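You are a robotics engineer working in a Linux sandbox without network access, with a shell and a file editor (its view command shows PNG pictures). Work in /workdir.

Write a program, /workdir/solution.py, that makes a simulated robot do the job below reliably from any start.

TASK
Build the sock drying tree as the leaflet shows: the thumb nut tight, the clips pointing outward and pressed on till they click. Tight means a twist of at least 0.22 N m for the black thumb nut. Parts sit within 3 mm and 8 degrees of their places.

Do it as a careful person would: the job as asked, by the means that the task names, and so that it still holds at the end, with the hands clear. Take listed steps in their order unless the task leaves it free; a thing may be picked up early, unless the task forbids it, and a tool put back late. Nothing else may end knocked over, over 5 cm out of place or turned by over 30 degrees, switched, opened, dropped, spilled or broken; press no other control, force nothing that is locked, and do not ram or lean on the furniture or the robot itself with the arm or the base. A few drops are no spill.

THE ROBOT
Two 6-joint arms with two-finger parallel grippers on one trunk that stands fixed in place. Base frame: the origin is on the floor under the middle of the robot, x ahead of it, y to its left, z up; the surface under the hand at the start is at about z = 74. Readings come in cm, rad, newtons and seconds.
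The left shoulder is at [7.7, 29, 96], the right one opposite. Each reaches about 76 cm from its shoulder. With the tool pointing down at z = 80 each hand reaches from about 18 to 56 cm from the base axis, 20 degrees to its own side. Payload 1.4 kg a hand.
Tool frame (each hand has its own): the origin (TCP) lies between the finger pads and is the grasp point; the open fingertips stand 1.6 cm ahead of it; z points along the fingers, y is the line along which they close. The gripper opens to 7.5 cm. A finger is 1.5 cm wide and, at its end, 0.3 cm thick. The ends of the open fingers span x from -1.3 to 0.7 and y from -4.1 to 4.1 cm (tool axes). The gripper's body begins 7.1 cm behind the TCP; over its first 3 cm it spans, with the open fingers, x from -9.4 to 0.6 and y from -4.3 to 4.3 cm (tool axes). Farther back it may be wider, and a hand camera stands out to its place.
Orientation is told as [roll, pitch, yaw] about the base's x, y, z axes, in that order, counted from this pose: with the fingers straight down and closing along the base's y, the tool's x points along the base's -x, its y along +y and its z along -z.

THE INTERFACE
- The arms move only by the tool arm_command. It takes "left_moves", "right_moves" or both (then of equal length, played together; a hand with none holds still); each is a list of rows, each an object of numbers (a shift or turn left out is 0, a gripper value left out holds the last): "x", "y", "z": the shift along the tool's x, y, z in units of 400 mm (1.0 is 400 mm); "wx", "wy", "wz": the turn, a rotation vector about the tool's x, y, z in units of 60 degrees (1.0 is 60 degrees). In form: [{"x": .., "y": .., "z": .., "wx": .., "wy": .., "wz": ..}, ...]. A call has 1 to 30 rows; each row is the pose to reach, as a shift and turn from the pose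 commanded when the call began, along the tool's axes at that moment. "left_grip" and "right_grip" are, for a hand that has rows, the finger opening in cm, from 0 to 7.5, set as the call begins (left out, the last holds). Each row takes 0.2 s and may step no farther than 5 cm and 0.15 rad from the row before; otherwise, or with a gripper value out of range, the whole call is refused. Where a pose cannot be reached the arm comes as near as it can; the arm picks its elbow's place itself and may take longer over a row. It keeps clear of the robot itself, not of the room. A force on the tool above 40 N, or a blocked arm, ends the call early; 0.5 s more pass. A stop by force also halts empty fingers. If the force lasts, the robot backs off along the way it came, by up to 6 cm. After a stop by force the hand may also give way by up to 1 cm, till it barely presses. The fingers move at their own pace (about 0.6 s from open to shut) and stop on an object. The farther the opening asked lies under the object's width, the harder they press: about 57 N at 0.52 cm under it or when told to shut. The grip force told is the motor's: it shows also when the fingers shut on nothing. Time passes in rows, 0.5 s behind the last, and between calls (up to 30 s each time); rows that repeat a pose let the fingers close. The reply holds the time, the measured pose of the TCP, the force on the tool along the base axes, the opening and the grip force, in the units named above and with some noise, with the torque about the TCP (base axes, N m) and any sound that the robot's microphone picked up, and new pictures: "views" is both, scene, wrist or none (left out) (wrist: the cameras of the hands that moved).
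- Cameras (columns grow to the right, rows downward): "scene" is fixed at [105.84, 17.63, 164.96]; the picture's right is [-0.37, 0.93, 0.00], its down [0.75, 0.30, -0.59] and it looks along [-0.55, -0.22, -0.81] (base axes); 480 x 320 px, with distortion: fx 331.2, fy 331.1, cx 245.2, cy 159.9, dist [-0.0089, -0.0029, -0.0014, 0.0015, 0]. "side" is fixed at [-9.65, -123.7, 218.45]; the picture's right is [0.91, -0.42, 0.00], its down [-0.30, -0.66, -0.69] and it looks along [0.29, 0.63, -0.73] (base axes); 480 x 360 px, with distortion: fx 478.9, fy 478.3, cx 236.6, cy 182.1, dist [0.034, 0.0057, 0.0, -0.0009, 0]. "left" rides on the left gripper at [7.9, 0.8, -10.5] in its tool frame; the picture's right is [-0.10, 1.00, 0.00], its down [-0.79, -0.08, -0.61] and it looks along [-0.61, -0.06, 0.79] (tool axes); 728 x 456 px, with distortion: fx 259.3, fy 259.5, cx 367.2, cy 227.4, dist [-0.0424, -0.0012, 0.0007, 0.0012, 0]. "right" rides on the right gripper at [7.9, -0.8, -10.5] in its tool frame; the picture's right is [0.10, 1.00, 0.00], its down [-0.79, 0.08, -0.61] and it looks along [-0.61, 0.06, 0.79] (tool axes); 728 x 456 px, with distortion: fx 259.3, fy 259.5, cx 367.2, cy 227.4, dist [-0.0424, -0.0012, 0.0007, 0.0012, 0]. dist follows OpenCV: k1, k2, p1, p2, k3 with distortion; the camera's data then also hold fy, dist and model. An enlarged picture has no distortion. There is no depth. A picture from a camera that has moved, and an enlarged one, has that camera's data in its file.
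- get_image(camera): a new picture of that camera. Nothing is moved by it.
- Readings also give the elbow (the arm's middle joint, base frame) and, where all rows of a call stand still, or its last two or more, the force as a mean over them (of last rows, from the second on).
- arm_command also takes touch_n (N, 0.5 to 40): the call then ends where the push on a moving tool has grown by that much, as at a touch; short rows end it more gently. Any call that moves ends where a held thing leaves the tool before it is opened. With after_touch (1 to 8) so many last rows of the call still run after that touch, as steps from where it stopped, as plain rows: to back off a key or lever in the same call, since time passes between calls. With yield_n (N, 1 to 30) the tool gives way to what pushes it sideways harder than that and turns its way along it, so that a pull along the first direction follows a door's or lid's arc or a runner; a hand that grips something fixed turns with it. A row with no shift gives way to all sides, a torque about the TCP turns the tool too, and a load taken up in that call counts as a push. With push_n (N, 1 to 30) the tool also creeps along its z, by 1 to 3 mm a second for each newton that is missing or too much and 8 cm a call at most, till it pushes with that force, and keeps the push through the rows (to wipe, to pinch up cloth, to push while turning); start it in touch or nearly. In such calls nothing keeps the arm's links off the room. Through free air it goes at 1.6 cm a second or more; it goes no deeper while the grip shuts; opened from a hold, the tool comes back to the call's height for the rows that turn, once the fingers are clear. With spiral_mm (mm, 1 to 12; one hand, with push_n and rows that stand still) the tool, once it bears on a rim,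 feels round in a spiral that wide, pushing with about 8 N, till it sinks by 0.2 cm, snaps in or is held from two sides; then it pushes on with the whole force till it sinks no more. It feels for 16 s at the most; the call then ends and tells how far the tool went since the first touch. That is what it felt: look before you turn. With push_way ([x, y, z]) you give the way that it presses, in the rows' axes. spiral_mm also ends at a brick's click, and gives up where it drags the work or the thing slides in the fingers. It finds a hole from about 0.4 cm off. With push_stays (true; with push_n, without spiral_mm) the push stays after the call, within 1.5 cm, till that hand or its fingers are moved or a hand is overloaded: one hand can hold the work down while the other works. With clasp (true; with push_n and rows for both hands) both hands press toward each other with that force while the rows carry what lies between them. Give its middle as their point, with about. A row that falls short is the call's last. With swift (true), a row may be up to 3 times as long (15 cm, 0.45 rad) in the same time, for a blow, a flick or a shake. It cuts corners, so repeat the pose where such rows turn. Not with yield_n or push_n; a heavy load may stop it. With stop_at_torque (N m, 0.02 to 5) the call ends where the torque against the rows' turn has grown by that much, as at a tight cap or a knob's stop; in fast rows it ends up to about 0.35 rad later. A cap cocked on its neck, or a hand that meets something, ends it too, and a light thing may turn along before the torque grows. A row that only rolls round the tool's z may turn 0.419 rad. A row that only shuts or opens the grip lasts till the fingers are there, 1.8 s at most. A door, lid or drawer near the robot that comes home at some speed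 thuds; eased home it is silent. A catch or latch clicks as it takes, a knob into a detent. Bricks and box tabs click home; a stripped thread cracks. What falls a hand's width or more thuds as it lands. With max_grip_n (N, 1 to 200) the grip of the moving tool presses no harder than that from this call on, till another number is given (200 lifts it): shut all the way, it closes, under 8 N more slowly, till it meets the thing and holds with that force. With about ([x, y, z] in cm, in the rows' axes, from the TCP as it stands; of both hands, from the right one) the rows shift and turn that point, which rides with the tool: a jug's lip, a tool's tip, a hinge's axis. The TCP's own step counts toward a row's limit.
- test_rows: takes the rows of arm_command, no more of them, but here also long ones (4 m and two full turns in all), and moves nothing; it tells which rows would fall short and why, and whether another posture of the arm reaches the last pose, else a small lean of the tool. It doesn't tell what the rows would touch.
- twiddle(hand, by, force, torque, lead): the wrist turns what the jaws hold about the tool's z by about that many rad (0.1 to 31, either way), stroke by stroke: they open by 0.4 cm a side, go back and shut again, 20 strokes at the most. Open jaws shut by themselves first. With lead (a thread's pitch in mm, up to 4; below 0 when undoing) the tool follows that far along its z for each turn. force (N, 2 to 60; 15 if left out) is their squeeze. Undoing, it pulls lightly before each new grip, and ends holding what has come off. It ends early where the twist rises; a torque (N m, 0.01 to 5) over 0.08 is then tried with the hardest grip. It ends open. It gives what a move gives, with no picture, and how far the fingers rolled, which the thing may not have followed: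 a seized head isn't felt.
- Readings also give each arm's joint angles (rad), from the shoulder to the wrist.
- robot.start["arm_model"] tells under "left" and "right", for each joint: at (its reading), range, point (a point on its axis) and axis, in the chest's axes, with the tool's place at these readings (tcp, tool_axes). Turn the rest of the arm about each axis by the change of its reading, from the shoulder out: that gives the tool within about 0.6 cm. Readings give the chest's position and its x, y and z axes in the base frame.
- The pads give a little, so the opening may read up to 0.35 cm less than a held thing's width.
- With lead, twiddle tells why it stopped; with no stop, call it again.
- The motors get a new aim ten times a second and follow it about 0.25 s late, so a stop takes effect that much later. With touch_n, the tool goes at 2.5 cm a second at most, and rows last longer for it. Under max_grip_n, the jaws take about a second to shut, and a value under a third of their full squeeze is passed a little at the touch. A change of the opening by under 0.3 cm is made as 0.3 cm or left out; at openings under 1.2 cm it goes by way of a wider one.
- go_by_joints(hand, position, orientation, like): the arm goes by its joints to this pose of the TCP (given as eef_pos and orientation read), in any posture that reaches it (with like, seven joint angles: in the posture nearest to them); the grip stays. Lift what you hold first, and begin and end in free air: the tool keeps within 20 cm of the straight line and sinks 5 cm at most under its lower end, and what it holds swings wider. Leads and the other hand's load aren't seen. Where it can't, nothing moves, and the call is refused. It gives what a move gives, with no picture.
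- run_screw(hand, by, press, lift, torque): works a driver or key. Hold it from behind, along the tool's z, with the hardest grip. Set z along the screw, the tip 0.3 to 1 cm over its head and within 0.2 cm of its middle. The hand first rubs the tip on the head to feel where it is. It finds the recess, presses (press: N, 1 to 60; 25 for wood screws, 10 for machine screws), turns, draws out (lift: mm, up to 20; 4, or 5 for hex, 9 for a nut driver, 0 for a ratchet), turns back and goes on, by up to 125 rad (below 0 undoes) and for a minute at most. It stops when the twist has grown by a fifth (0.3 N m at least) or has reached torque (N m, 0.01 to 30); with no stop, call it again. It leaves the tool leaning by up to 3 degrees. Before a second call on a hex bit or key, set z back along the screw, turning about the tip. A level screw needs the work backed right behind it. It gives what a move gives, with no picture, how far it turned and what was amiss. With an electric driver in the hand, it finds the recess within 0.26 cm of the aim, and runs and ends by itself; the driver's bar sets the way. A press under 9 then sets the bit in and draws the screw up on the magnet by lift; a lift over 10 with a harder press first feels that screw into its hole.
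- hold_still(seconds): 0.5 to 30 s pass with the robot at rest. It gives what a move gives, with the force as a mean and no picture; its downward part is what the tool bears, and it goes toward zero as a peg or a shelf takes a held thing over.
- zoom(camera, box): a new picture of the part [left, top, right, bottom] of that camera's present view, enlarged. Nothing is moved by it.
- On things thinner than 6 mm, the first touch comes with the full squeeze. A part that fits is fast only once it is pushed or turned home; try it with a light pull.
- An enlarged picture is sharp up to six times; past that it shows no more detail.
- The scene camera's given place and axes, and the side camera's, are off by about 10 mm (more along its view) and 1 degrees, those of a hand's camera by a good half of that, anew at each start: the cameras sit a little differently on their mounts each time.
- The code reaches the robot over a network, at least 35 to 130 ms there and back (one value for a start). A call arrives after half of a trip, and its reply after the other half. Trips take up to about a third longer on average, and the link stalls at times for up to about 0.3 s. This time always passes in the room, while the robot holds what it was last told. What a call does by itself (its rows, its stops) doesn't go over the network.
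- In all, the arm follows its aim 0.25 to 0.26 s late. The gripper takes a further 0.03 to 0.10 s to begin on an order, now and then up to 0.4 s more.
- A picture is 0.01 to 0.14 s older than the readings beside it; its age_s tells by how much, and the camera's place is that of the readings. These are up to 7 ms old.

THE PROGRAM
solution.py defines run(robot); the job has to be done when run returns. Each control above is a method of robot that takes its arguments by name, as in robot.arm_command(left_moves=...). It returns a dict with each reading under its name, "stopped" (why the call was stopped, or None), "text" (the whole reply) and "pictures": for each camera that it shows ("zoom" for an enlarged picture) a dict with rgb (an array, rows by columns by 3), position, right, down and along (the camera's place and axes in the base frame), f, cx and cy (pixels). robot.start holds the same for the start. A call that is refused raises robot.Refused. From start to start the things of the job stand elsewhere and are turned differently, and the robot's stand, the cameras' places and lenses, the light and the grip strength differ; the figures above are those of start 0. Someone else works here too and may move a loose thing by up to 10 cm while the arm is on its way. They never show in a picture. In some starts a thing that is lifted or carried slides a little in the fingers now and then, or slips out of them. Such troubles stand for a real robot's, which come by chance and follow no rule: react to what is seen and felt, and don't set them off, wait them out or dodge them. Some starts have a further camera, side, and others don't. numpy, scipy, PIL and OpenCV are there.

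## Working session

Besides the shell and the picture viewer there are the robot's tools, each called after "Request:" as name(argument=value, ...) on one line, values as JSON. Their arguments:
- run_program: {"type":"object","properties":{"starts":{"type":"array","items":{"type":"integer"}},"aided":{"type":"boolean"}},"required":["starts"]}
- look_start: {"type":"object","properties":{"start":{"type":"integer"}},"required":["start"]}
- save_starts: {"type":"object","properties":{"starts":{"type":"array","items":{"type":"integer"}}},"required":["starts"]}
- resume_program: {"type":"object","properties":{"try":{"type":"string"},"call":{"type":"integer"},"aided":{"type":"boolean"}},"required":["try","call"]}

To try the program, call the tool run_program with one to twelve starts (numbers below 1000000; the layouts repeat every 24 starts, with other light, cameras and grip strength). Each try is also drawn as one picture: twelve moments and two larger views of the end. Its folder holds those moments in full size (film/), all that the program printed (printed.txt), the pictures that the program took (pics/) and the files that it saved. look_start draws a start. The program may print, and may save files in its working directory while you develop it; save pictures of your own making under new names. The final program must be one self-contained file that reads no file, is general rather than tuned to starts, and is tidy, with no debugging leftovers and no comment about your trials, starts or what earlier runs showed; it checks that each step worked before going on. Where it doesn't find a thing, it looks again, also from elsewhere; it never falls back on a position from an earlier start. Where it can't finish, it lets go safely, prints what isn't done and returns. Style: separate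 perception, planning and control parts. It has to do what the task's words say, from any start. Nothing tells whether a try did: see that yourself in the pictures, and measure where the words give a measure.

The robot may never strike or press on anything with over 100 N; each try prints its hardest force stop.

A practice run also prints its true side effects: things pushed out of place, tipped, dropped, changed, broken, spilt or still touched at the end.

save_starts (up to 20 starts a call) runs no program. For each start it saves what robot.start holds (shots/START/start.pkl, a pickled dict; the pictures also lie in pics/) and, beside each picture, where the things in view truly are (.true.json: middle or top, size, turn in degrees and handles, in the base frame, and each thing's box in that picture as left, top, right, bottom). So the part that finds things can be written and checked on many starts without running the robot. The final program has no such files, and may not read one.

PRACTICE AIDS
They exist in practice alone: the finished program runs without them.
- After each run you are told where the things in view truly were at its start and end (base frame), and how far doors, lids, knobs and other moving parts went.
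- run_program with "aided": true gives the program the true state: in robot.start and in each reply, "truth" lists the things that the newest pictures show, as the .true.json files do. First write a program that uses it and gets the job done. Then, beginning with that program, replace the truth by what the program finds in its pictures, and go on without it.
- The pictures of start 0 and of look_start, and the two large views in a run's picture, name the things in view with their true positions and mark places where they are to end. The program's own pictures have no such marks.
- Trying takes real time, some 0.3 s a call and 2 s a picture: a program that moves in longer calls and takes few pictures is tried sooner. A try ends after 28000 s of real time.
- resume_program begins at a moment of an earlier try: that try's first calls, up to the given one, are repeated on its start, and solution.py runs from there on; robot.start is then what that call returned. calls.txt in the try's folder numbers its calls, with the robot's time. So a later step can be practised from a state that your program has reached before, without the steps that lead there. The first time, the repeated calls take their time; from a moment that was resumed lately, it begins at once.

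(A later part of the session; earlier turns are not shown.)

```bash
cd /workdir && cat src/i_hand.py && cat dev/exp.py && cat dev/cfg.py && cat build.py
```

```text
# ======================================================================================
# Control: one arm with its gripper
# ======================================================================================

class Trouble(Exception):
    """A step went wrong in a way that another try may mend."""


@dataclass
class Held:
    kind: Kind
    width: float
    expected: np.ndarray    # its place in the tool frame, as it was taken
    place: np.ndarray       # and as last seen


class Hand:
    """Moves the true tool pose.

    The joints are soft and stick: each trails its aim by its friction and by a bias that is learnt. For fine
    moves the aim is shaken, less and less, which leaves the joints in the middle of their friction's range.
    """

    SHAKE = np.array([10, 27, -22, 15, -12, 12]) * 1e-3

    def __init__(self, robot, world, name):
        self.robot, self.world, self.name, self.side = robot, world, name, SIDES[name]
        self.held, self.q = None, posture(self.read_tool(robot.start, name), self.side)
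        self.given_mount = world.mounts[name]
        self._note(robot.start)
        self.aim, self.opening, self.aim_known = self.q.copy(), self.width, True
        self.bias = np.zeros(6)

    @staticmethod
    def read_tool(reply, name):
        return pose(reply[name + "_eef_pos"], Rotation.from_euler("xyz", reply[name + "_orientation"]).as_rotvec()) @ FINGERS_DOWN

    @property
    def tool(self):
        return self.world.tool(self.name, self.q)

    @property
    def load(self):
        """The place of the held part."""
        return self.tool @ self.held.place

    def _note_tool(self, reading):
        q = posture(reading, self.side)
        if np.isfinite(q).all():
            self.world.arm_moved(self.name, np.abs(q - self.q).max())
            self.q = q

    def note_camera(self, reading):
        self._note_tool(reading @ inverse(self.given_mount))

    def _note(self, reply):
        self._note_tool(self.read_tool(reply, self.name))
        self.width, self.report = reply[self.name + "_grip_width"], reply["text"]
        self.force = np.array(reply.get(self.name + "_mean force", reply[self.name + "_force"]))
        self.torque = np.array(reply[self.name + "_torque"])

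    def _call(self, control, **arguments):
        DEV.call()  # dev
        try:
            reply = control(**arguments)
        except self.robot.Refused as refusal:
            raise Trouble(f"the {self.name} arm refused a move: {refusal}") from refusal
        self._note(reply)
        DEV.reply(self, reply)  # dev
        return reply

    def _send(self, aims, opening=None, **options):
        """Plays a list of aims, with rows added where they lie too far apart."""
        rows, last = [], self.aim
        for aim in aims:
            step = between(forward(last, self.side), forward(aim, self.side))
            rows += list(np.linspace(last, aim, 2 + int(max(norm(step[:3]) / 4.2, norm(step[3:]) / 0.135)))[1:])
            last = aim
        if opening is not None:
            self.opening = options[self.name + "_grip"] = float(opening)
        for first in range(0, len(rows), 30):
            chunk = np.clip(rows[first:first + 30], JOINT_LOW - (0, 0, 0.1, 0, 0, 0), JOINT_HIGH)
            steps = inverse(forward(self.aim, self.side)) @ forward(chunk, self.side)
            moves = [dict(zip(("x", "y", "z", "wx", "wy", "wz"), np.r_[T[:3, 3] / 40, turn_of(T) / (60 * DEG)].tolist())) for T in steps]
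            reply = self._call(self.robot.arm_command, **{self.name + "_moves": moves}, **options)
            self.aim = chunk[-1]
            if reply["stopped"]:
                self.aim, self.aim_known = self.q.copy(), False
                raise Trouble(f"the {self.name} arm was stopped: {reply['stopped']}")
            if self.held and self.opening < self.held.width and self.width < 0.4 * self.held.width - 0.02:
                raise Trouble(f"the {self.held.kind.name} slipped out of the {self.name} hand")

    def readings_for(self, tool):
        true = posture(tool, self.side)
        if not np.isfinite(true).all():
            raise Trouble(f"the {self.name} arm can't reach a pose")
        return true - self.world.joint_errors(self.name, true)

    def _push_offset(self, q, force):
        """The part of the aim that makes the tool push with a force."""
        return jacobian(q, self.side, forward(q, self.side)[:3, 3])[:3].T @ force / 100 / STIFFNESS

    def follow(self, postures, opening=None, force=None, learn=0.25, shake=None, **options):
        """Takes the readings through the postures, pushing with a force if one is given."""
        aims, passed, sense = [], self.q, np.zeros(6)
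        for k, q in enumerate(postures):
            moving = np.abs(q - passed) > 2e-3
            sense, passed = np.where(moving, np.sign(q - passed), sense), np.where(moving, q, passed)
            aim = q + self.bias + (sense * FRICTION_LAG if shake is None else (-1) ** k * shake[k] * self.SHAKE)
            aims.append(aim if force is None else aim + self._push_offset(q, force))
        self._send(aims, opening, **options)
        DEV.follow(self, postures[-1], shake)  # dev
        if force is None and self.aim_known:
            self.bias += learn * np.clip(postures[-1] - self.q, -0.01, 0.01)

    def travel(self, corners, opening=None):
        pace, postures = 2.2 if self.held else 3.4, []
        for a, b in zip(corners, corners[1:]):
            step = between(forward(a, self.side), forward(b, self.side))
            postures += list(np.linspace(a, b, 2 + int(max(norm(step[:3]) / pace, norm(step[3:]) / 0.11)))[1:])
        before = postures[-2] if len(postures) > 1 else corners[0]
        self.follow(postures[:-1] + [before + share * (postures[-1] - before) for share in (0.6, 0.9, 1)], opening)

    def glide(self, goal, pace=0.5, start=None, **options):
        """Takes the tool along a straight line."""
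        start = self.tool if start is None else start
        step = between(start, goal)
        count = 1 + int(max(norm(step[:3]) / pace, norm(step[3:]) / 0.08))
        self.follow([self.readings_for(nudged(start, step * k / count)) for k in range(1, count + 1)], **options)

    def ease(self, goal, start=None, rows=28, **options):
        """A short and exact straight move."""
        start = self.tool if start is None else start
        step, shares = between(start, goal), np.linspace(0, 1, rows)
        postures = [self.readings_for(nudged(start, step * min(1, share / 0.65))) for share in shares]
        self.follow(postures, shake=np.r_[np.linspace(1, 0.12, rows - 1), 0], **options)

    def settle(self, goal, point, tolerance, tries):
        """Brings a point of the tool to its place in the goal pose."""
        for _ in range(tries):
            self.ease(goal, learn=0.6)
            miss = apply(goal, point) - apply(self.tool, point)
            DEV.note("settle", miss * 10, between(self.tool, goal)[3:] / DEG)  # dev
            if norm(miss * (1, 1, 0.5)) < tolerance:
                break

    def grip(self, opening):
        """Opens or shuts the fingers with the arm slack where it is."""
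        rows = 2 + int(abs(opening - self.width) / 2.5)
        self._send([self.q + self.bias] * rows, opening)

    def twiddle(self, by, **options):
        reply = self._call(self.robot.twiddle, hand=self.name, by=by, **options)
        self.aim, self.aim_known, self.opening = self.q.copy(), False, self.width
        return reply

    def reset_aim(self):
        """After a call that left the aim unknown, sets it anew. The hand must be in free air."""
        tool = forward(self.q, self.side)
        angles = Rotation.from_matrix((tool @ FINGERS_DOWN)[:3, :3]).as_euler("xyz")
        aim = self.q.copy()
        self._call(self.robot.go_by_joints, hand=self.name, position=tool[:3, 3].tolist(), orientation=angles.tolist())
        self.aim, self.aim_known = aim, True


gate=seat.gates[0]
self.pass_gate(hand,seat,gate)
hand.ease(self.over(hand,seat,0.55),force=-1.5*UP); self.align_sight(hand,seat,0)
def at(q6,z):
    best=None
    for yaw in np.arange(0,360,2)*DEG:
        T=upright((*seat.place[:2,3],z),yaw)@hold
        q=posture(T,hand.side)
        if np.isfinite(q).all() and (best is None or abs(q[5]-q6)<best[0]): best=(abs(q[5]-q6),yaw)
    return best[1]
hold=inverse(hand.held.place)
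def arc(y0,y1,z,pace=0.12):
    return [hand.readings_for(upright((*seat.place[:2,3],z),y)@hold) for y in np.linspace(y0,y1,2+int(abs(y1-y0)/pace))[1:]]
z=hand.load[2,3]
hi=at(1.7,z); lo=at(-1.7,z); lo=hi+(lo-hi)%(2*math.pi)
def now(): return hi+wrap(yaw_of(hand.tool@inverse(hold))-hi-2)+2
held=hand.held
for stroke in range(14):
    stopped=False
    try:
        hand.follow(arc(now(),hi,hand.load[2,3],0.125),force=-1.5*UP,stop_at_torque=0.15)
    except Trouble as e:
        DEV.log('stop',e,now(),hand.torque,hand.force,hand.q); stopped=True
    if stopped:
        for k in range(3):
            r=hand._call(hand.robot.hold_still,seconds=0.5); DEV.log('still',now(),hand.torque,hand.force)
        DEV.log(r['text'])
        hand.aim=hand.q+hand.bias
        hand.held=None; hand.grip(5.5); DEV.log('opened',now(),hand.torque,hand.force)
        hand.aim=hand.q+hand.bias
    else:
        hand.held=None; hand.grip(5.5)
    z=(hand.tool@held.place)[2,3]
    hand.follow(arc(now(),lo,z))
    nut=self.world.add(NUT,upright((*seat.place[:2,3],z),lo),(0.1,0.1,0.2),np.array([1,1,1])*DEG)
    self.eyes.sight(hand,nut); DEV.log('nut',apply(inverse(seat.place),nut.place[:3,3])); z=nut.place[2,3]; self.world.things.remove(nut)
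    hand.settle(upright((*seat.place[:2,3],z),lo)@hold,(0,0,PAD),0.15,1)
    hand.grip(0); hand.held=held
    if stopped:
        y=now()
        for k in range(30):
            y-=0.02
            hand.follow(arc(y,y,z)*3,learn=0); DEV.log('tight',y,now(),hand.torque,hand.force,hand.width)
            if abs(hand.torque[2])>0.48: break
        for k in range(3):
            r=hand._call(hand.robot.hold_still,seconds=0.5); DEV.log('still',now(),hand.torque,hand.force)
        hand.follow([hand.q]*3,learn=0); DEV.log('slack',now(),hand.torque,hand.force)
        break
self.confirm(hand,self.let_go(hand,5.5,3.5,seat))
hand.reset_aim()
RESUME='/workdir/dev/resume.pkl'
STOP=13
TROUBLES=2
#!/usr/bin/env python3
import sys,glob,re
final='final' in sys.argv
text=''.join(open(f).read() for f in sorted(glob.glob('/workdir/src/*.py')))
if final:
    text=''.join(l for l in text.splitlines(True) if not l.rstrip().endswith('# dev'))
else:
    text=text.replace('import itertools\n','import itertools\nimport sys; sys.path.insert(0,"/workdir/dev")\nfrom devtools import DEV; DEV.G=globals()\n',1)
open('/workdir/solution.py','w').write(text)
if not final: open('/workdir/dev/sol.py','w').write(text)
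compile(text,'solution.py','exec')
```

```bash
cd /workdir && cat src/a_geom.py src/b_shape.py src/c_parts.py
```

```text
"""Builds the sock drying tree: drip collar, hub, six arms, clamp collar, thumb nut, six clips.

Lengths are in cm, angles in rad, poses are 4 x 4 matrices in the base frame.
"""
import itertools
import math
from dataclasses import dataclass
from functools import cached_property, lru_cache, partial

import cv2
import numpy as np
from scipy.ndimage import binary_fill_holes, gaussian_filter1d
from scipy.sparse.csgraph import dijkstra
from scipy.spatial import ConvexHull
from scipy.spatial.transform import Rotation

# ======================================================================================
# Geometry
# ======================================================================================

DEG = math.pi / 180
UP = np.array([0.0, 0.0, 1.0])
TABLE = 74.0
FINGERS_DOWN = np.diag([-1.0, 1.0, -1.0, 1.0])


def pose(position=(0, 0, 0), turn=(0, 0, 0)):
    """A pose from a position and a rotation vector."""
    T = np.eye(4)
    T[:3, :3] = cv2.Rodrigues(np.array(turn, float))[0]
    T[:3, 3] = position
    return T


def upright(position, yaw=0.0):
    return pose(position, (0, 0, yaw))


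def tool_pose(position, yaw=0.0, pitch=0.0, roll=0.0):
    """The fingers point down, and with a positive pitch also along the heading `yaw`."""
    return upright(position, yaw) @ pose(turn=(roll, 0, 0)) @ pose(turn=(0, -pitch, 0)) @ FINGERS_DOWN


def inverse(T):
    out = np.eye(4)
    out[:3, :3] = T[:3, :3].T
    out[:3, 3] = -T[:3, :3].T @ T[:3, 3]
    return out


def apply(T, points):
    return np.asarray(points, float) @ T[:3, :3].T + T[:3, 3]


def shifted(T, shift):
    out = T.copy()
    out[..., :3, 3] += shift
    return out


def turn_of(T):
    return Rotation.from_matrix(T[:3, :3]).as_rotvec()


def between(A, B):
    """Shift and turn, along the parent's axes, that lead from pose A to pose B."""
    return np.r_[B[:3, 3] - A[:3, 3], turn_of(B[:3, :3] @ A[:3, :3].T)]


def nudged(T, step):
    """The pose after a shift and a turn about its own origin, along the parent's axes."""
    out = pose(T[:3, 3] + step[:3], step[3:])
    out[:3, :3] = out[:3, :3] @ T[:3, :3]
    return out


def turned_about(T, point, turn):
    """The pose after a turn, along the parent's axes, about a point given in its own frame."""
    out = nudged(T, np.r_[0, 0, 0, turn])
    return shifted(out, apply(T, point) - apply(out, point))


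def spread_of(T, shifts, turns):
    """Covariance of a pose whose standard deviations are given along the axes of T."""
    axes = np.kron(np.eye(2), T[:3, :3])
    return axes @ np.diag(np.r_[shifts, turns] ** 2) @ axes.T


def yaw_of(T):
    return math.atan2(T[1, 0] - T[0, 1], T[0, 0] + T[1, 1])


def tilt_of(T):
    return math.acos(min(1.0, max(-1.0, T[2, 2])))


def wrap(angle, period=2 * math.pi):
    return (angle + period / 2) % period - period / 2


def heading(angle):
    return np.array([math.cos(angle), math.sin(angle), 0.0])


def norm(v):
    return float(np.linalg.norm(v))


def apart(a, b):
    """Level distance of two points."""
    return math.hypot(a[0] - b[0], a[1] - b[1])


class Shape:
    """The edges that a camera sees of a thing, and the solids that hide what is behind them."""

    def __init__(self, colour, spacing, coloured_up_to=math.inf, roughness=0.04):
        self.colour, self.spacing, self.coloured_up_to, self.roughness = colour, spacing, coloured_up_to, roughness
        self.points, self.tangents = np.zeros((0, 3)), np.zeros((0, 3))
        self.flanks = np.zeros((0, 4))      # x, y, z, radius: where round faces show an outline
        self.cylinders = []                 # x, y, radius, bottom, top
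        self.hulls = []                     # face equations of convex solids
        self.corners = []                   # corner points of every solid

    def _add(self, points, tangents):
        self.points = np.vstack([self.points, points])
        self.tangents = np.vstack([self.tangents, tangents])

    def _shares(self, length, least=1):
        count = max(least, round(length / self.spacing))
        return (np.arange(count) + 0.5) / count

    def line(self, a, b):
        span = np.subtract(b, a)
        shares = self._shares(norm(span))
        self._add(np.array(a) + shares[:, None] * span, np.tile(span / norm(span), (len(shares), 1)))

    def path(self, corners, closed=False):
        for k in range(0 if closed else 1, len(corners)):
            self.line(corners[k - 1], corners[k])

    def ring(self, radius, z, at=(0, 0), gap=0.0):
        """A level circle, left open by `gap` to both sides of the x axis."""
        angle = gap + 2 * (math.pi - gap) * self._shares(2 * (math.pi - gap) * radius, 10)
        c, s, zero = np.cos(angle), np.sin(angle), np.zeros_like(angle)
        self._add(np.c_[at[0] + radius * c, at[1] + radius * s, z + zero], np.c_[-s, c, zero])

    def cylinder(self, radius, z0, z1, at=(0, 0)):
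        self.cylinders.append((*at, radius, z0, z1))
        self.corners.append(np.array([radius * heading(k * 10 * DEG) + (*at, z) for k in range(36) for z in (z0, z1)]))

    def rod(self, radius, z0, z1, at=(0, 0)):
        """A cylinder whose flanks count as edges."""
        self.flanks = np.vstack([self.flanks, [(*at, z0 + s * (z1 - z0), radius) for s in self._shares(z1 - z0)]])
        self.cylinder(radius, z0, z1, at)

    def hull(self, corners):
        self.hulls.append(np.unique(ConvexHull(corners).equations.round(6), axis=0))
        self.corners.append(np.array(corners, float))

    def prism(self, outline, z0, z1):
        self.hull([(x, y, z) for x, y, *_ in outline for z in (z0, z1)])

    @cached_property
    def bounds(self):
        """Middle and radius of a ball round the shape."""
        corners = np.vstack(self.corners)
        middle = (corners.min(0) + corners.max(0)) / 2
        return middle, np.linalg.norm(corners - middle, axis=1).max()

    def edges(self, eye):
        """Points and tangents of all edges and outlines for a camera at `eye`."""
        x, y, z, radius = self.flanks.T
        towards = np.arctan2(eye[1] - y, eye[0] - x)
        spread = np.arccos(np.minimum(radius / (np.hypot(eye[0] - x, eye[1] - y) + 1e-9), 1))
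        outlines = [np.c_[x + radius * np.cos(a), y + radius * np.sin(a), z] for a in (towards + spread, towards - spread)]
        return np.vstack([self.points, *outlines]), np.vstack([self.tangents, np.tile(UP, (2 * len(x), 1))])

    def hides(self, eye, targets, grow):
        """Which of the targets lie in or behind the solids, these grown by a margin."""
        rays = targets - eye
        rays = np.where(np.abs(rays) < 1e-9, 1e-9, rays)
        hidden = np.zeros(len(rays), bool)
        for x, y, radius, z0, z1 in self.cylinders:
            offset = eye[:2] - (x, y)
            a, b = (rays[:, :2] ** 2).sum(1), rays[:, :2] @ offset
            square = b * b - a * (offset @ offset - (radius + grow) ** 2)
            root = np.sqrt(np.maximum(square, 0))
            t0, t1 = (z0 - grow - eye[2]) / rays[:, 2], (z1 + grow - eye[2]) / rays[:, 2]
            enter = np.maximum((-b - root) / a, np.minimum(t0, t1))
            leave = np.minimum((-b + root) / a, np.maximum(t0, t1))
            hidden |= (square > 0) & (enter < leave) & (leave > 0) & (enter < 1)
        for faces in self.hulls:
            rate = rays @ faces[:, :3].T
            t = -(faces[:, :3] @ eye + faces[:, 3] - grow) / np.where(rate == 0, 1e-12, rate)
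            enter, leave = np.where(rate < 0, t, -np.inf).max(1), np.where(rate >= 0, t, np.inf).min(1)
            hidden |= (enter < leave) & (leave > 0) & (enter < 1)
        return hidden


def hexagon(across_flats, z):
    return [across_flats / math.sqrt(3) * heading((30 + 60 * k) * DEG) + z * UP for k in range(6)]


def block(place, z0, z1, radius=0.0, half_length=0.0, half_width=0.0):
    """An obstacle: a rectangle with rounded corners, drawn out along the z axis of its place."""
    return np.r_[inverse(place @ pose((0, 0, (z0 + z1) / 2)))[:3].ravel(), half_length, half_width, radius, (z1 - z0) / 2]


def distances(points, blocks):
    """Signed distance of each point from each block."""
    blocks = np.asarray(blocks, np.float32)
    points = np.concatenate([points, np.ones_like(points[..., :1])], -1).astype(np.float32)
    x, y, z = (np.abs(points @ blocks[:, k:k + 4].T) for k in (0, 4, 8))
    x, y, z = x - blocks[:, 12], y - blocks[:, 13], z - blocks[:, 15]
    flat = np.sqrt(np.maximum(x, 0) ** 2 + np.maximum(y, 0) ** 2) + np.minimum(np.maximum(x, y), 0) - blocks[:, 14]
    return np.sqrt(np.maximum(flat, 0) ** 2 + np.maximum(z, 0) ** 2) + np.minimum(np.maximum(flat, z), 0)


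# ======================================================================================
# The parts of the kit. Each has its origin at the foot of its bore, with z up.
# ======================================================================================

BASE_TOP, POST_TOP, HEX_TOP, STUD_TOP = 1.8, 12.0, 16.0, 18.2       # on the stand
DISC_TOP, PIN_RADIUS, PIN_TOP, SLEEVE_TOP = 0.6, 1.9, 1.89, 4.2     # on the hub
ARM_HEIGHT, PEG_AT, LEDGE_TOP, PEG_TOP = 1.4, 8.51, 0.436, 1.378    # on an arm
CLAMP_FOOT, CLAMP_TOP = DISC_TOP + ARM_HEIGHT, 2.4                  # on the hub, on itself
LEAFLET_WIDTH, LEAFLET_HEIGHT, LEAFLET_LEAN = 42.0, 32.0, 27 * DEG


def stand_shape():
    shape = Shape("grey", 0.3, coloured_up_to=BASE_TOP - 0.01)
    shape.ring(7.9, 0.08)
    shape.ring(7.87, 1.735)
    shape.rod(8.0, 0.3, 1.55)
    shape.cylinder(7.87, 0.08, 1.735)
    shape.spacing = 0.2
    shape.rod(0.785, BASE_TOP, POST_TOP)
    shape.ring(0.785, BASE_TOP + 0.03)
    shape.ring(0.785, POST_TOP)
    shape.cylinder(0.55, POST_TOP, HEX_TOP)
    shape.rod(0.29, HEX_TOP + 0.1, STUD_TOP - 0.15)
    shape.ring(0.18, STUD_TOP)
    return shape


def drip_shape():
    shape = Shape("white", 0.3)
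    section = ((6.15, 1.22), (5.885, 1.22), (5.88, 0.0), (5.59, 0.42))
    for radius, z in section:
        shape.ring(radius, z)
    for k in range(20):
        shape.hull([r * heading(a * 18 * DEG) + z * UP for a in (k, k + 1) for r, z in section])
    shape.cylinder(5.88, 0, 0.42)
    shape.spacing = 0.2
    shape.rod(1.49, 0.42, 3.0)
    for radius, z in ((1.49, 3.0), (0.835, 3.0), (1.49, 0.42)):
        shape.ring(radius, z)
    return shape


def hub_shape():
    shape = Shape("yellow", 0.3)
    shape.ring(6.6, 0.49)
    shape.ring(6.6, 0.05)
    shape.rod(6.6, 0.05, 0.49)
    shape.cylinder(6.3, 0, DISC_TOP)
    shape.rod(1.0, DISC_TOP, SLEEVE_TOP - 0.11)
    shape.ring(1.0, SLEEVE_TOP - 0.11)
    shape.path(hexagon(1.05, SLEEVE_TOP), closed=True)
    wedge = ((2.785, -0.805, 0), (3.607, -1.293, 0), (3.607, 1.293, 0), (2.785, 0.805, 0))
    for k in range(6):
        outline = apply(upright((0, 0, 0), (30 + 60 * k) * DEG), wedge)
        shape.path(outline + 1.56 * UP, closed=True)
        shape.path(outline + DISC_TOP * UP, closed=True)
        shape.prism(outline, DISC_TOP, 1.56)
        pin = PIN_RADIUS * heading(60 * k * DEG)[:2]
        shape.ring(0.2, PIN_TOP, pin)
        shape.cylinder(0.2, DISC_TOP, PIN_TOP, pin)
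    return shape


def arm_shape():
    shape = Shape("green", 0.12)
    half, end = 0.58, 9.29
    top = ((0.5, 1.35), (3.0, 1.357), (4.4, 1.331), (5.8, 1.202), (7.58, 1.047))
    shape.ring(0.71, 1.343, gap=0.95)
    shape.ring(0.71, 0, gap=0.95)
    shape.ring(0.338, 1.31)
    shape.rod(0.71, 0, 1.31)
    step = (top[-1], (top[-1][0], LEDGE_TOP), (end, LEDGE_TOP), (end, 0))
    for y in (half, -half):
        shape.path([(x, y, z) for x, z in top + step[1:] + ((0.5, 0),)])
    for x, z in step:
        shape.line((x, half, z), (x, -half, z))
    for near, far in zip(top, top[1:]):
        shape.hull([(x, y, share * z) for y in (half, -half) for x, z in (near, far) for share in (0, 1)])
    shape.prism([(x, y) for x in (7.5, end) for y in (half, -half)], 0, LEDGE_TOP)
    shape.rod(0.25, LEDGE_TOP, PEG_TOP - 0.08, (PEG_AT, 0))
    shape.ring(0.168, PEG_TOP, (PEG_AT, 0))
    return shape


def clamp_shape():
    shape = Shape("blue", 0.15)
    shape.rod(2.8, 0, 0.39)
    shape.rod(1.5, 0.39, 2.4)
    for radius, z in ((2.8, 0), (2.8, 0.39), (1.5, 0.39), (1.5, 2.4), (1.047, 2.4)):
        shape.ring(radius, z)
    return shape


def nut_shape():
    shape = Shape("dark", 0.1, roughness=0.1)
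    shape.ring(1.6, 2.38)
    shape.ring(1.58, 0.05)
    shape.rod(1.665, 0.26, 2.08)
    shape.cylinder(1.58, 0.05, 2.38)
    return shape


def clip_shape():
    shape = Shape("orange", 0.08)
    top = 1.157
    shape.ring(0.665, 1.14, gap=0.9)
    shape.ring(0.665, 0, gap=0.9)
    shape.ring(0.294, 1.11)
    shape.rod(0.665, 0, 1.11)
    side = [(0.45, 0.594), (3.64, 0.70), (5.03, 0.30)]
    outline = side + [(x, -y) for x, y in reversed(side)]
    for z in (0, top):
        shape.path([(x, y, z) for x, y in outline])
    for x, y in outline[1:-1]:
        shape.line((x, y, 0), (x, y, top))
    shape.prism(outline, 0, top - 0.01)
    shape.path([(2.2, 0.1, top), (0.674, 0.1, top), (0.674, -0.1, top), (2.2, -0.1, top)])
    for sign in (1, -1):
        shape.path([(2.89, sign * 0.1, top), (3.125, sign * 0.335, top), (3.4, sign * 0.06, top)])
    return shape


@dataclass(eq=False)
class Kind:
    name: str
    shape: Shape
    count: int
    period: float           # the turn after which it looks the same; 0 for a round part
    length: float           # seen from above
    middle: tuple           # of its coloured body
    solids: tuple           # for keeping clear: x from, x to, radius, top

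    def blocks(self, place):
        return [block(place @ pose(((x0 + x1) / 2, 0, 0)), 0, top, radius, (x1 - x0) / 2) for x0, x1, radius, top in self.solids]

    @cached_property
    def probes(self):
        """A few points, spread evenly over its edges."""
        points = self.shape.points
        chosen, gap = [0], np.linalg.norm(points - points[0], axis=1)
        while gap.max() > 0.7 and len(chosen) < 60:
            chosen.append(gap.argmax())
            gap = np.minimum(gap, np.linalg.norm(points - points[chosen[-1]], axis=1))
        return points[chosen]


STAND = Kind("stand", stand_shape(), 1, 0, 16.0, (0, 0, 1.2),
             ((0, 0, 8, BASE_TOP), (0, 0, 0.8, POST_TOP), (0, 0, 0.58, HEX_TOP), (0, 0, 0.3, STUD_TOP)))
DRIP = Kind("drip collar", drip_shape(), 1, 0, 12.3, (0, 0, 0.7), ((0, 0, 6.15, 1.22), (0, 0, 1.5, 3.0)))
HUB = Kind("hub", hub_shape(), 1, 60 * DEG, 13.2, (0, 0, 0.4),
           ((0, 0, 6.6, DISC_TOP), (0, 0, 3.85, 1.56), (0, 0, 2.2, PIN_TOP), (0, 0, 1.0, SLEEVE_TOP)))
ARM = Kind("arm", arm_shape(), 6, 360 * DEG, 10.0, (4.1, 0, 0.7), ((0, 8.7, 0.65, ARM_HEIGHT),))
CLAMP = Kind("clamp collar", clamp_shape(), 1, 0, 5.6, (0, 0, 0.6), ((0, 0, 2.8, 0.4), (0, 0, 1.5, 2.4)))
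NUT = Kind("thumb nut", nut_shape(), 1, 0, 3.3, (0, 0, 1.2), ((0, 0, 1.7, 2.4),))
CLIP = Kind("clip", clip_shape(), 6, 360 * DEG, 5.7, (2.1, 0, 0.6), ((0, 4.4, 0.68, 1.2),))
KINDS = (STAND, DRIP, HUB, ARM, CLAMP, NUT, CLIP)


def turned_places(height, count):
    return [upright(height * UP, 2 * math.pi * k / count) for k in range(count)]


# For each part: what it goes on, its possible places there, and the heights above such a place at which its bore meets something
MOUNTS = {
    DRIP: (STAND, turned_places(BASE_TOP, 24), [top - BASE_TOP for top in (STUD_TOP, HEX_TOP, POST_TOP)]),
    HUB: (STAND, turned_places(POST_TOP, 6), [STUD_TOP - POST_TOP, HEX_TOP - POST_TOP]),
    ARM: (HUB, [place @ pose((PIN_RADIUS, 0, 0)) for place in turned_places(DISC_TOP, 6)], [PIN_TOP - DISC_TOP]),
    CLAMP: (HUB, turned_places(CLAMP_FOOT, 24), [STUD_TOP - POST_TOP - CLAMP_FOOT, SLEEVE_TOP - CLAMP_FOOT]),
    NUT: (CLAMP, turned_places(CLAMP_TOP, 24), [STUD_TOP - POST_TOP - CLAMP_FOOT - CLAMP_TOP]),
    CLIP: (ARM, [pose((PEG_AT, 0, LEDGE_TOP))], [PEG_TOP - LEDGE_TOP]),
}


def leaflet_blocks(foot):
    """The board and its easel, from the middle of its lower edge, with x pointing behind it."""
    board = foot @ pose(turn=(0, LEAFLET_LEAN, 0)) @ pose((5, 0, 0))
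    return [block(board, 0, LEAFLET_HEIGHT + 1, 0, 5.3, LEAFLET_WIDTH / 2 + 1),
            block(foot @ pose((11, 0, 0)), 0, 8, 0, 7, LEAFLET_WIDTH / 2 + 1)]
```

```bash
cd /workdir && cat src/d_robot.py src/f_world.py src/g_eyes.py
```

```text
# ======================================================================================
# The robot's build: kinematics, and the hand's shape for seeing and for keeping clear
# ======================================================================================

SIDES = {"left": 1, "right": -1}
SHOULDER = np.array([6.0, 30.0, 96.0])
SHOULDER_OFFSET, UPPER_ARM, FOREARM, WRIST, ELBOW_BEND = 2.0, 26.4, 25.22, 7.39, 0.2402
TOOL_OFFSET = np.array([4.4, 0.0, 16.63])
JOINT_LOW = np.array([-2.58, -1.536, 0.42, -1.536, -1.536, -2.059])
JOINT_HIGH = np.array([2.58, 2.059, 3.054, 1.536, 1.536, 2.059])
JOINT_AXES = ((2, 1), (1, 1), (1, 1), (1, 1), (0, -1), (2, 1))      # axis of the link's frame, sense
STIFFNESS = np.array([80.0, 75.0, 80.0, 14.0, 10.0, 10.0])          # N m a rad
FRICTION_LAG = np.array([3, 8, 6.5, 3.5, 4.5, 5.5]) * 1e-3          # how far a moving joint trails its aim
LINK_WEIGHTS = ((1, (0, 0, 13), 15.0), (2, (0, 0, 12.6), 10.0), (4, (0, 0, 0), 8.5), (6, (-4.4, 0, -9), 7.0))
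SHOULDER_BEAM = block(pose((5.3, 0, 0)), 83, 89, 0, 12, 42)
TRUNK = block(pose((0, 0, 0)), 0, 160, 7)

OPEN, FINGER_FRONT, FINGER_TIP, PAD = 7.5, 0.62, 1.62, 1.1
FINGER_SECTIONS = ((FINGER_TIP, -0.55, 0.3), (0.38, -1.67, 0.505), (-1.06, -2.55, 0.754), (-4.96, -5.75, 2.38),
                   (-7.1, -9.4, 2.8))                               # z, x of the back, thickness


def shoulder(side):
    return SHOULDER * (1, side, 1)


def link_frames(q, side):
    """Frames of the six joints and of the tool, for one posture or an array of them."""
    q = np.asarray(q, float) + (0, 0, -ELBOW_BEND, ELBOW_BEND, 0, 0)
    origins = (shoulder(side), (SHOULDER_OFFSET, 0, 0), UPPER_ARM * UP, FOREARM * UP, WRIST * UP, (0, 0, 0))
    frames, frame = [], np.eye(4)
    for k, (axis, sense) in enumerate(JOINT_AXES):
        step = np.broadcast_to(pose(origins[k]), q.shape[:-1] + (4, 4)).copy()
        i, j, angle = (axis + 1) % 3, (axis + 2) % 3, sense * q[..., k]
        step[..., i, i] = step[..., j, j] = np.cos(angle)
        step[..., j, i], step[..., i, j] = np.sin(angle), -np.sin(angle)
        frame = frame @ step
        frames.append(frame)
    return frames + [frame @ pose(TOOL_OFFSET)]


def forward(q, side):
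    return link_frames(q, side)[-1]


def posture(tool, side):
    """Joint angles for one tool pose or an array of them; NaN where the arm is too short."""
    x, z = tool[..., :3, 0], tool[..., :3, 2]
    wrist = tool[..., :3, 3] - tool[..., :3, :3] @ TOOL_OFFSET - shoulder(side)
    swing = np.arctan2(wrist[..., 1], wrist[..., 0])
    out = np.stack([np.cos(swing), np.sin(swing), 0 * swing], -1)
    pitch = np.arctan2((z * out).sum(-1), z[..., 2]) % (2 * math.pi)
    ahead = (wrist * out).sum(-1) - SHOULDER_OFFSET - WRIST * np.sin(pitch)
    above = wrist[..., 2] - WRIST * np.cos(pitch)
    cosine = (ahead ** 2 + above ** 2 - UPPER_ARM ** 2 - FOREARM ** 2) / (2 * UPPER_ARM * FOREARM)
    bend = np.arccos(np.where(np.abs(cosine) < 1, cosine, np.nan))
    lean = np.arctan2(ahead, above) - np.arctan2(FOREARM * np.sin(bend), UPPER_ARM + FOREARM * np.cos(bend))
    sideways = np.arcsin(np.clip((z * np.cross(UP, out)).sum(-1), -1, 1))
    x_unrolled = out * np.cos(pitch)[..., None] - UP * np.sin(pitch)[..., None]
    roll = np.arctan2((x * np.cross(z, x_unrolled)).sum(-1), (x * x_unrolled).sum(-1))
    return np.stack([swing, lean, bend + ELBOW_BEND, pitch - lean - bend - ELBOW_BEND, sideways, roll], -1)


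def jacobian(q, side, point):
    """How a point that rides with the tool shifts and turns with each joint."""
    frames = link_frames(q, side)
    axes = np.array([sense * frame[:3, axis] for frame, (axis, sense) in zip(frames, JOINT_AXES)])
    levers = point - np.array([frame[:3, 3] for frame in frames[:6]])
    return np.vstack([np.cross(axes, levers).T, axes.T])


def weight_torques(q, side):
    frames, torques = link_frames(q, side), np.zeros(6)
    for link, centre, weight in LINK_WEIGHTS:
        torques -= weight / 100 * jacobian(q, side, apply(frames[link], centre))[2] * (np.arange(6) <= link)
    return torques


@lru_cache(maxsize=32)
def hand_shape(opening):
    shape = Shape("dark", 0.12)
    for sign in (1, -1):
        slices = [[(x, sign * (opening / 2 + y), z) for x in (FINGER_FRONT, back) for y in (thickness, 0)]
                  for z, back, thickness in FINGER_SECTIONS]
        for low, high in zip(slices, slices[1:]):
            shape.hull(low + high)
        shape.path([corners[0] for corners in slices[:4]])
        shape.path([corners[3] for corners in slices[:3]])
        shape.line(*[(FINGER_FRONT, sign * (opening / 2 + y), FINGER_TIP) for y in (0.02, 0.22)])
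    shape.prism([(x, y) for x in (-9.4, 0.7) for y in (-6.5, 6.5)], -18, -5.7)
    return shape


@lru_cache(maxsize=32)
def hand_balls(opening, side):
    """Centres and radii of balls that cover the hand and its camera, in the tool frame."""
    balls = []
    z, back, thickness = np.array(FINGER_SECTIONS[::-1]).T
    for level in (FINGER_TIP, 0.7, -0.5, -1.8, -3.1, -4.4, -5.7):
        rear, outer = np.interp(level, z, back), np.interp(level, z, thickness)
        for x in np.linspace(rear, FINGER_FRONT, 2 + int(-rear / 1.5)):
            balls += [(x, sign * (opening / 2 + outer), level, 0.0) for sign in (1, -1)]
    wide = max(3.2, opening / 2 + 1.3)
    balls += [(x, y, -8.4, 1.8) for x in (-0.6, -3.1, -5.6, -8.1) for y in np.linspace(-wide, wide, 4)]
    balls += [(-4.4, 0, -11.5, 3.8), (-4.4, 0, -16.6, 5.0), (-4.4, 0, -21, 9.5)]
    balls += [(x, 0.5 * side, -12.2, 1.5) for x in (0.5, 2.8, 5.1)] + [(8.5, 0.8 * side, -11.3, 2.4)]
    return np.array(balls)


@dataclass(eq=False)
class Thing:
    kind: Kind
    place: np.ndarray
    slot: slice                 # its share of the estimator's state
    mounted: bool = False
    seat: "Seat" = None
    sightings: int = 0

    @property
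    def middle(self):
        return apply(self.place, self.kind.middle)


@dataclass(eq=False)
class Seat:
    """A place in the tree, with the heights above it at which the part's bore has to find something."""
    anchor: Thing
    offset: np.ndarray
    gates: list

    @property
    def place(self):
        return self.anchor.place @ self.offset


class World:
    """A Kalman filter for the places of the things and for the errors of each arm's readings.

    An arm's true joint angles are the readings plus an offset, a sag under its own weight, and a
    wobble that fades as it moves on. Its camera sits a little off the given mount.
    """

    OFFSET, SAG, WOBBLE, MOUNT, PER_ARM, MOST_THINGS = 0, 6, 12, 18, 24, 24
    SAG_MEAN = np.array([0, 0.04, 0.06, 0.4, 0.4, 0]) * DEG
    WOBBLE_SIZE = np.array([0.08, 0.08, 0.08, 0.13, 0.13, 0.15]) * DEG

    def __init__(self, mounts):
        self.mounts, self.things = dict(mounts), []
        self.errors = {name: np.r_[np.zeros(6), self.SAG_MEAN, np.zeros(6)] for name in SIDES}
        arm = np.r_[np.array([1, 1.5, 1.5, 2.5, 2, 2]) * DEG, self.SAG_MEAN * 0.8, self.WOBBLE_SIZE, [0.4] * 3, [0.6 * DEG] * 3]
        self.covariance = np.diag(np.r_[arm, arm, np.zeros(6 * self.MOST_THINGS)] ** 2)
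        self.table = None

    def _share(self, name, part):
        first = self.PER_ARM * list(SIDES).index(name) + part
        return slice(first, first + 6)

    def joint_errors(self, name, q):
        offset, sag, wobble = self.errors[name].reshape(3, 6)
        return offset + sag * weight_torques(q, SIDES[name]) + wobble

    def tool(self, name, q):
        """The true pose of the tool at these readings."""
        return forward(q + self.joint_errors(name, q), SIDES[name])

    def arm_moved(self, name, change):
        if change > 3e-3:
            kept, wobble = 0.9 * math.exp(-change / 0.25), self._share(name, self.WOBBLE)
            self.errors[name][self.WOBBLE:] *= kept
            self.covariance[wobble] *= kept
            self.covariance[:, wobble] *= kept
            self.covariance[wobble, wobble] += np.diag((1 - kept ** 2) * self.WOBBLE_SIZE ** 2)

    def loose(self, kind=None):
        return [thing for thing in self.things if not thing.mounted and kind in (None, thing.kind)]

    def mounted(self, kind):
        return [thing for thing in self.things if thing.mounted and thing.kind is kind]

    def free_seats(self, kind):
        anchor_kind, offsets, gates = MOUNTS[kind]
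        seats = [Seat(anchor, offset, gates) for anchor in self.mounted(anchor_kind) for offset in offsets]
        return [seat for seat in seats if all(apart(seat.place[:3, 3], thing.place[:3, 3]) > 1 for thing in self.mounted(kind))]

    def riders(self, anchor):
        """All that is mounted on a thing, and on that in turn."""
        direct = [thing for thing in self.things if thing.seat and thing.seat.anchor is anchor]
        return direct + [rider for thing in direct for rider in self.riders(thing)]

    def add(self, kind, place, shifts, turns, seat=None):
        taken = {thing.slot.start for thing in self.things}
        first = next(k for k in range(2 * self.PER_ARM, len(self.covariance), 6) if k not in taken)
        thing = Thing(kind, place, slice(first, first + 6), seat is not None, seat)
        self.covariance[thing.slot] = self.covariance[:, thing.slot] = 0
        self.things.append(thing)
        self.doubt(thing, shifts, turns)
        return thing

    def doubt(self, thing, shifts, turns):
        """Allows for a move of the thing, by so much along and about the base's axes."""
        self.covariance[thing.slot, thing.slot] += np.diag(np.r_[shifts, turns[:2], turns[2] * (thing.kind.period > 0)] ** 2)

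    def _sensitivity(self, name, q, thing):
        """How each state shifts and turns the thing, or else the fingers, in the eyes of a camera."""
        rows, tool = np.zeros((6, len(self.covariance))), self.tool(name, q)
        point = (thing.place if thing else tool)[:3, 3]
        lever, axes = point - (tool @ self.mounts[name])[:3, 3], tool[:3, :3]
        rows[:, self._share(name, self.MOUNT)] = -np.block([[axes, np.cross(axes.T, lever).T], [0 * axes, axes]])
        if thing:
            joints = jacobian(q + self.joint_errors(name, q), SIDES[name], point)
            rows[:, self._share(name, self.OFFSET)] = rows[:, self._share(name, self.WOBBLE)] = -joints
            rows[:, self._share(name, self.SAG)] = -joints * weight_torques(q, SIDES[name])
            rows[:, thing.slot] = np.eye(6)
        return rows

    def spread(self, name, q, thing=None):
        rows = self._sensitivity(name, q, thing)
        return rows @ self.covariance @ rows.T

    def learn(self, name, q, fit, thing=None):
        """Takes in the fit of a thing, or else of the fingers, seen from the hand's camera."""
        rows = self._sensitivity(name, q, thing)
        miss = between(thing.place if thing else self.tool(name, q), fit.place)
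        cross = self.covariance @ rows.T
        gain = cross @ np.linalg.inv(np.eye(6) + fit.information @ rows @ cross)
        change = gain @ (fit.information @ miss + fit.pull)
        self.covariance -= gain @ fit.information @ cross.T
        self.covariance = (self.covariance + self.covariance.T) / 2
        for arm in SIDES:
            self.errors[arm] += change[self._share(arm, 0).start:self._share(arm, self.MOUNT).start]
            self.mounts[arm] = nudged(self.mounts[arm], change[self._share(arm, self.MOUNT)])
        for each in self.things:
            each.place = nudged(each.place, change[each.slot])
        if thing:
            thing.sightings += 1


class Eyes:
    """Takes pictures with the hands' cameras and keeps the world up to date with them."""

    def __init__(self, robot, world):
        self.robot, self.world = robot, world
        self.gains = {name: colour_gain([robot.start["pictures"][name]]) for name in SIDES}

    def lens(self, hand, tool=None):
        """The hand's camera, where it is now or where it would be with the tool at a pose."""
        tool = hand.tool if tool is None else tool
        return Lens(self.robot.start["pictures"][hand.name], tool @ self.world.mounts[hand.name])

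    def _view(self, hand, picture):
        hand.note_camera(camera_pose(picture))
        return View(picture, self.lens(hand).place, self.gains[hand.name])

    def wide_picture(self, hand):
        DEV.call()  # dev
        return self.robot.get_image(camera=hand.name)["pictures"][hand.name]

    def closeup(self, hand, points, slack):
        """An enlarged view of these points with some room round them; None if they don't show."""
        lens = self.lens(hand)
        pixels = lens.pixels(points)
        shown = lens.shows(pixels)
        if shown.mean() < 0.25:
            return None
        room = slack * lens.focal[0] / np.median(lens.local(points)[shown, 2]) + 3
        low, high = pixels[shown].min(0) - room, pixels[shown].max(0) + room
        size = lens.size * np.clip(((high - low) / lens.size).max(), 1 / 6, 0.98)
        corner = np.clip((low + high - size) / 2, 0, lens.size - size)
        DEV.call()  # dev
        return self._view(hand, self.robot.zoom(camera=hand.name, box=np.r_[corner, corner + size].round(1).tolist())["pictures"]["zoom"])

    def blockers(self, hand, without=None, tool=None):
        tool = hand.tool if tool is None else tool
        found = [(hand_shape(round(hand.width, 2)), tool)]
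        found += [(thing.kind.shape, thing.place) for thing in self.world.things if thing is not without]
        if hand.held and hand.held is not without:
            found.append((hand.held.kind.shape, tool @ hand.held.place))
        return found

    def sight_fingers(self, hand):
        """Finds out how the camera sits on the hand."""
        shape = hand_shape(round(hand.width, 2))
        view = self.closeup(hand, apply(hand.tool, shape.points), 0.5)
        fit = Fitter(view, shape, []).fit(hand.tool, self.world.spread(hand.name, hand.q))
        DEV.fit("fingers", view, shape, hand.tool, self.world.spread(hand.name, hand.q), [], None, fit)  # dev
        if fit.good:
            self.world.learn(hand.name, hand.q, fit)
        return fit.good

    def sight(self, hand, thing, starts=(), moved=None, focus=None):
        """Measures a thing where it is believed to be; failing that, allows for a move (shifts, turns)."""
        world, shape = self.world, thing.kind.shape
        spread = world.spread(hand.name, hand.q, thing)
        slack = min(2.0, 0.5 + 2 * math.sqrt(spread[:2, :2].trace()) + (moved[0][0] if moved else 0))
        view = self.closeup(hand, apply(thing.place, thing.kind.probes) if focus is None else focus, slack)
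        if view is None:
            return False
        fitter = Fitter(view, shape, self.blockers(hand, thing))
        fit = fitter.fit(thing.place, spread, starts)
        DEV.fit(thing.kind.name, view, shape, thing.place, spread, fitter.blockers, starts, fit)  # dev
        if moved and not (fit.good and fit.outline > 0.75):
            wider = fitter.fit(thing.place, spread + spread_of(np.eye(4), *moved), starts)
            DEV.fit(thing.kind.name + " moved", view, shape, thing.place, spread + spread_of(np.eye(4), *moved), fitter.blockers, starts, wider)  # dev
            if wider.good and wider.merit > fit.merit + 0.1:
                world.doubt(thing, *moved)
                fit = wider
        if fit.good:
            riders = {rider: inverse(thing.place) @ rider.place for rider in world.riders(thing)}
            world.learn(hand.name, hand.q, fit, thing)
            for rider, offset in riders.items():
                rider.place = thing.place @ offset
        return fit.good

    def sight_held(self, hand):
        """Measures how the held part sits in the fingers. It can slide along them and swing between them."""
        held, tool = hand.held, hand.tool
        shape, guess = held.kind.shape, tool @ held.expected
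        view = self.closeup(hand, apply(guess, held.kind.probes), 0.8)
        if view is None:
            return False
        fitter, pad = Fitter(view, shape, self.blockers(hand, held)), apply(inverse(held.expected), (0, 0, PAD))
        lever = np.kron([[0, 1], [0, 0]], np.cross(np.eye(3), guess[:3, 3] - apply(guess, pad)).T) + np.eye(6)
        spread = lever @ spread_of(tool, (0.1, 0.06, 0.06), np.array([1, 1, 1.5]) * DEG) @ lever.T
        fit = fitter.fit(guess, spread)
        DEV.fit("held " + held.kind.name, view, shape, guess, spread, fitter.blockers, None, fit)  # dev
        slid = False
        if not (fit.good and fit.outline > 0.85):
            swung = [turned_about(guess, pad, angle * DEG * tool[:3, 1]) for angle in (-25, -12, 0, 12, 25)]
            spread = lever @ spread_of(tool, (0.4, 0.08, 0.4), np.array([2, 8, 3]) * DEG) @ lever.T
            wider = fitter.fit(guess, spread, swung)
            DEV.fit("held swung " + held.kind.name, view, shape, guess, spread, fitter.blockers, swung, wider)  # dev
            if wider.good and wider.merit > fit.merit + 0.1:
                fit, slid = wider, True
        if fit.good:
            turn = 0 if held.kind.period else -yaw_of(inverse(guess) @ fit.place)
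            held.place = inverse(tool) @ fit.place @ upright((0, 0, 0), turn)
            held.expected = held.place if slid else held.expected
        return fit.good

    def hex_scores(self, hand, stand, yaws):
        view = self.closeup(hand, apply(stand.place, np.linspace(POST_TOP, HEX_TOP, 9)[:, None] * UP), 0.8)
        scores = hex_scores(view, stand.place, yaws, self.blockers(hand, stand)) if view else np.zeros(len(yaws))
        DEV.hexagon(view, stand, yaws, scores, self.blockers(hand, stand))  # dev
        return scores

    def covered(self, hand, view):
        """The part of a view that the hand, its load and the tree take up."""
        mask = np.zeros(view.size[::-1], np.uint8)
        tree = [(thing.kind.shape, thing.place) for thing in self.world.things if thing.mounted]
        load = [(hand.held.kind.shape, hand.tool @ hand.held.place)] if hand.held else []
        for shape, place in [(hand_shape(round(hand.width, 2)), hand.tool)] + load + tree:
            mask |= view.silhouette(shape, place)
        return cv2.dilate(mask, np.ones((7, 7)))

    def glance(self, hand, picture=None, again=0):
        """Brings the loose things in line with a wide view: measures new ones, and so many known ones again."""
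        view = self._view(hand, picture or self.wide_picture(hand))
        covered, matched = self.covered(hand, view), []
        found = [(kind, view.pixels(apply(place, kind.middle)), yaw_of(place)) for kind, place in candidates(view, covered)]
        DEV.glance(view, covered, found)  # dev
        for kind, pixel, yaw in sorted(found, key=lambda each: (each[0].count, -each[0].length)):
            middle = self.lens(hand).on_level(pixel[None], TABLE + kind.middle[2])[0]
            if min(apart(middle, shoulder(side)) for side in SIDES.values()) > 80 or self.world.mounted(kind) and kind.count == 1:
                continue
            thing = self._known(hand, kind, middle, yaw, matched)
            if thing is None:
                thing = self._register(hand, kind, middle, yaw)
            elif again > 0 and (kind.count == 1 or thing.sightings < 3):
                again -= self.sight(hand, thing, [thing.place, shifted(thing.place, (middle - thing.middle) * (1, 1, 0))])
            matched += [thing] if thing else []
        self._forget_absent(hand, view, covered, matched)

    def _known(self, hand, kind, middle, yaw, matched):
        for thing in sorted(self.world.loose(kind), key=lambda each: apart(each.middle, middle)):
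            doubt = math.sqrt(self.world.spread(hand.name, hand.q, thing)[:2, :2].trace())
            aligned = kind.period < 3 or abs(wrap(yaw - yaw_of(thing.place), math.pi)) < 25 * DEG
            if thing not in matched and aligned and apart(thing.middle, middle) < 1.5 + 0.08 * kind.length + 2.5 * doubt:
                return thing
        return None

    def _register(self, hand, kind, middle, yaw):
        yaws = [yaw, yaw + math.pi] if kind.period > 3 else np.arange(0, kind.period + 1e-6, 12 * DEG)[:5]
        starts = [upright((*middle[:2], TABLE), each) @ pose((-kind.middle[0], 0, 0)) for each in yaws]
        thing = self.world.add(kind, starts[0], (5, 5, 0.01), np.array([0.05, 0.05, 15]) * DEG)
        view = self.closeup(hand, np.vstack([apply(start, kind.probes) for start in starts]), 1.2)
        spread = self.world.spread(hand.name, hand.q, thing)
        fitter = view and Fitter(view, kind.shape, self.blockers(hand, thing))
        fit = view and fitter.fit(starts[0], spread, starts)
        DEV.fit("new " + kind.name, view, kind.shape, starts[0], spread, fitter and fitter.blockers, starts, fit)  # dev
        if not (fit and fit.good and fit.outline > 0.65):
            self.world.things.remove(thing)
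            return None
        thing.place = upright((*fit.place[:2, 3], TABLE), yaw_of(fit.place))
        self.world.learn(hand.name, hand.q, fit, thing)
        for twin in self.world.loose(kind):
            if twin is not thing and apart(twin.middle, thing.middle) < 2.5:
                self.world.things.remove(twin)
        return thing

    def _forget_absent(self, hand, view, covered, matched):
        lens, table = self.lens(hand), view.mask("table")
        for thing in self.world.loose():
            pixels = lens.pixels((apply(thing.place, thing.kind.probes) + thing.middle) / 2)
            sure = self.world.spread(hand.name, hand.q, thing)[:2, :2].trace() < 0.3 ** 2
            if thing not in matched and sure and lens.shows(pixels).all() and not looked_up(covered, pixels).any():
                if looked_up(table, pixels).mean() > 0.85:
                    DEV.log("gone", thing.kind.name, thing.middle)  # dev
                    self.world.things.remove(thing)
        for kind in KINDS:
            held = hand.held is not None and hand.held.kind is kind
            spare = len(self.world.loose(kind)) + len(self.world.mounted(kind)) + held - kind.count
            fresh = [thing for thing in matched if thing.kind is kind and thing.sightings == 1]
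            unseen = [thing for thing in self.world.loose(kind) if thing not in matched]
            unseen.sort(key=lambda thing: min((apart(thing.middle, each.middle) for each in fresh), default=0))
            for thing in unseen[:max(0, spare)]:
                DEV.log("surplus", thing.kind.name, thing.middle)  # dev
                self.world.things.remove(thing)

    def map_table(self, shots):
        """From wide pictures, each with its hand and that hand's readings."""
        views = []
        for hand, q, picture in shots:
            tool = self.world.tool(hand.name, q)
            view = View(picture, self.lens(hand, tool).place, self.gains[hand.name])
            views.append((view, cv2.dilate(view.silhouette(hand_shape(OPEN), tool), np.ones((7, 7)))))
        self.world.table = TableMap(views)
```

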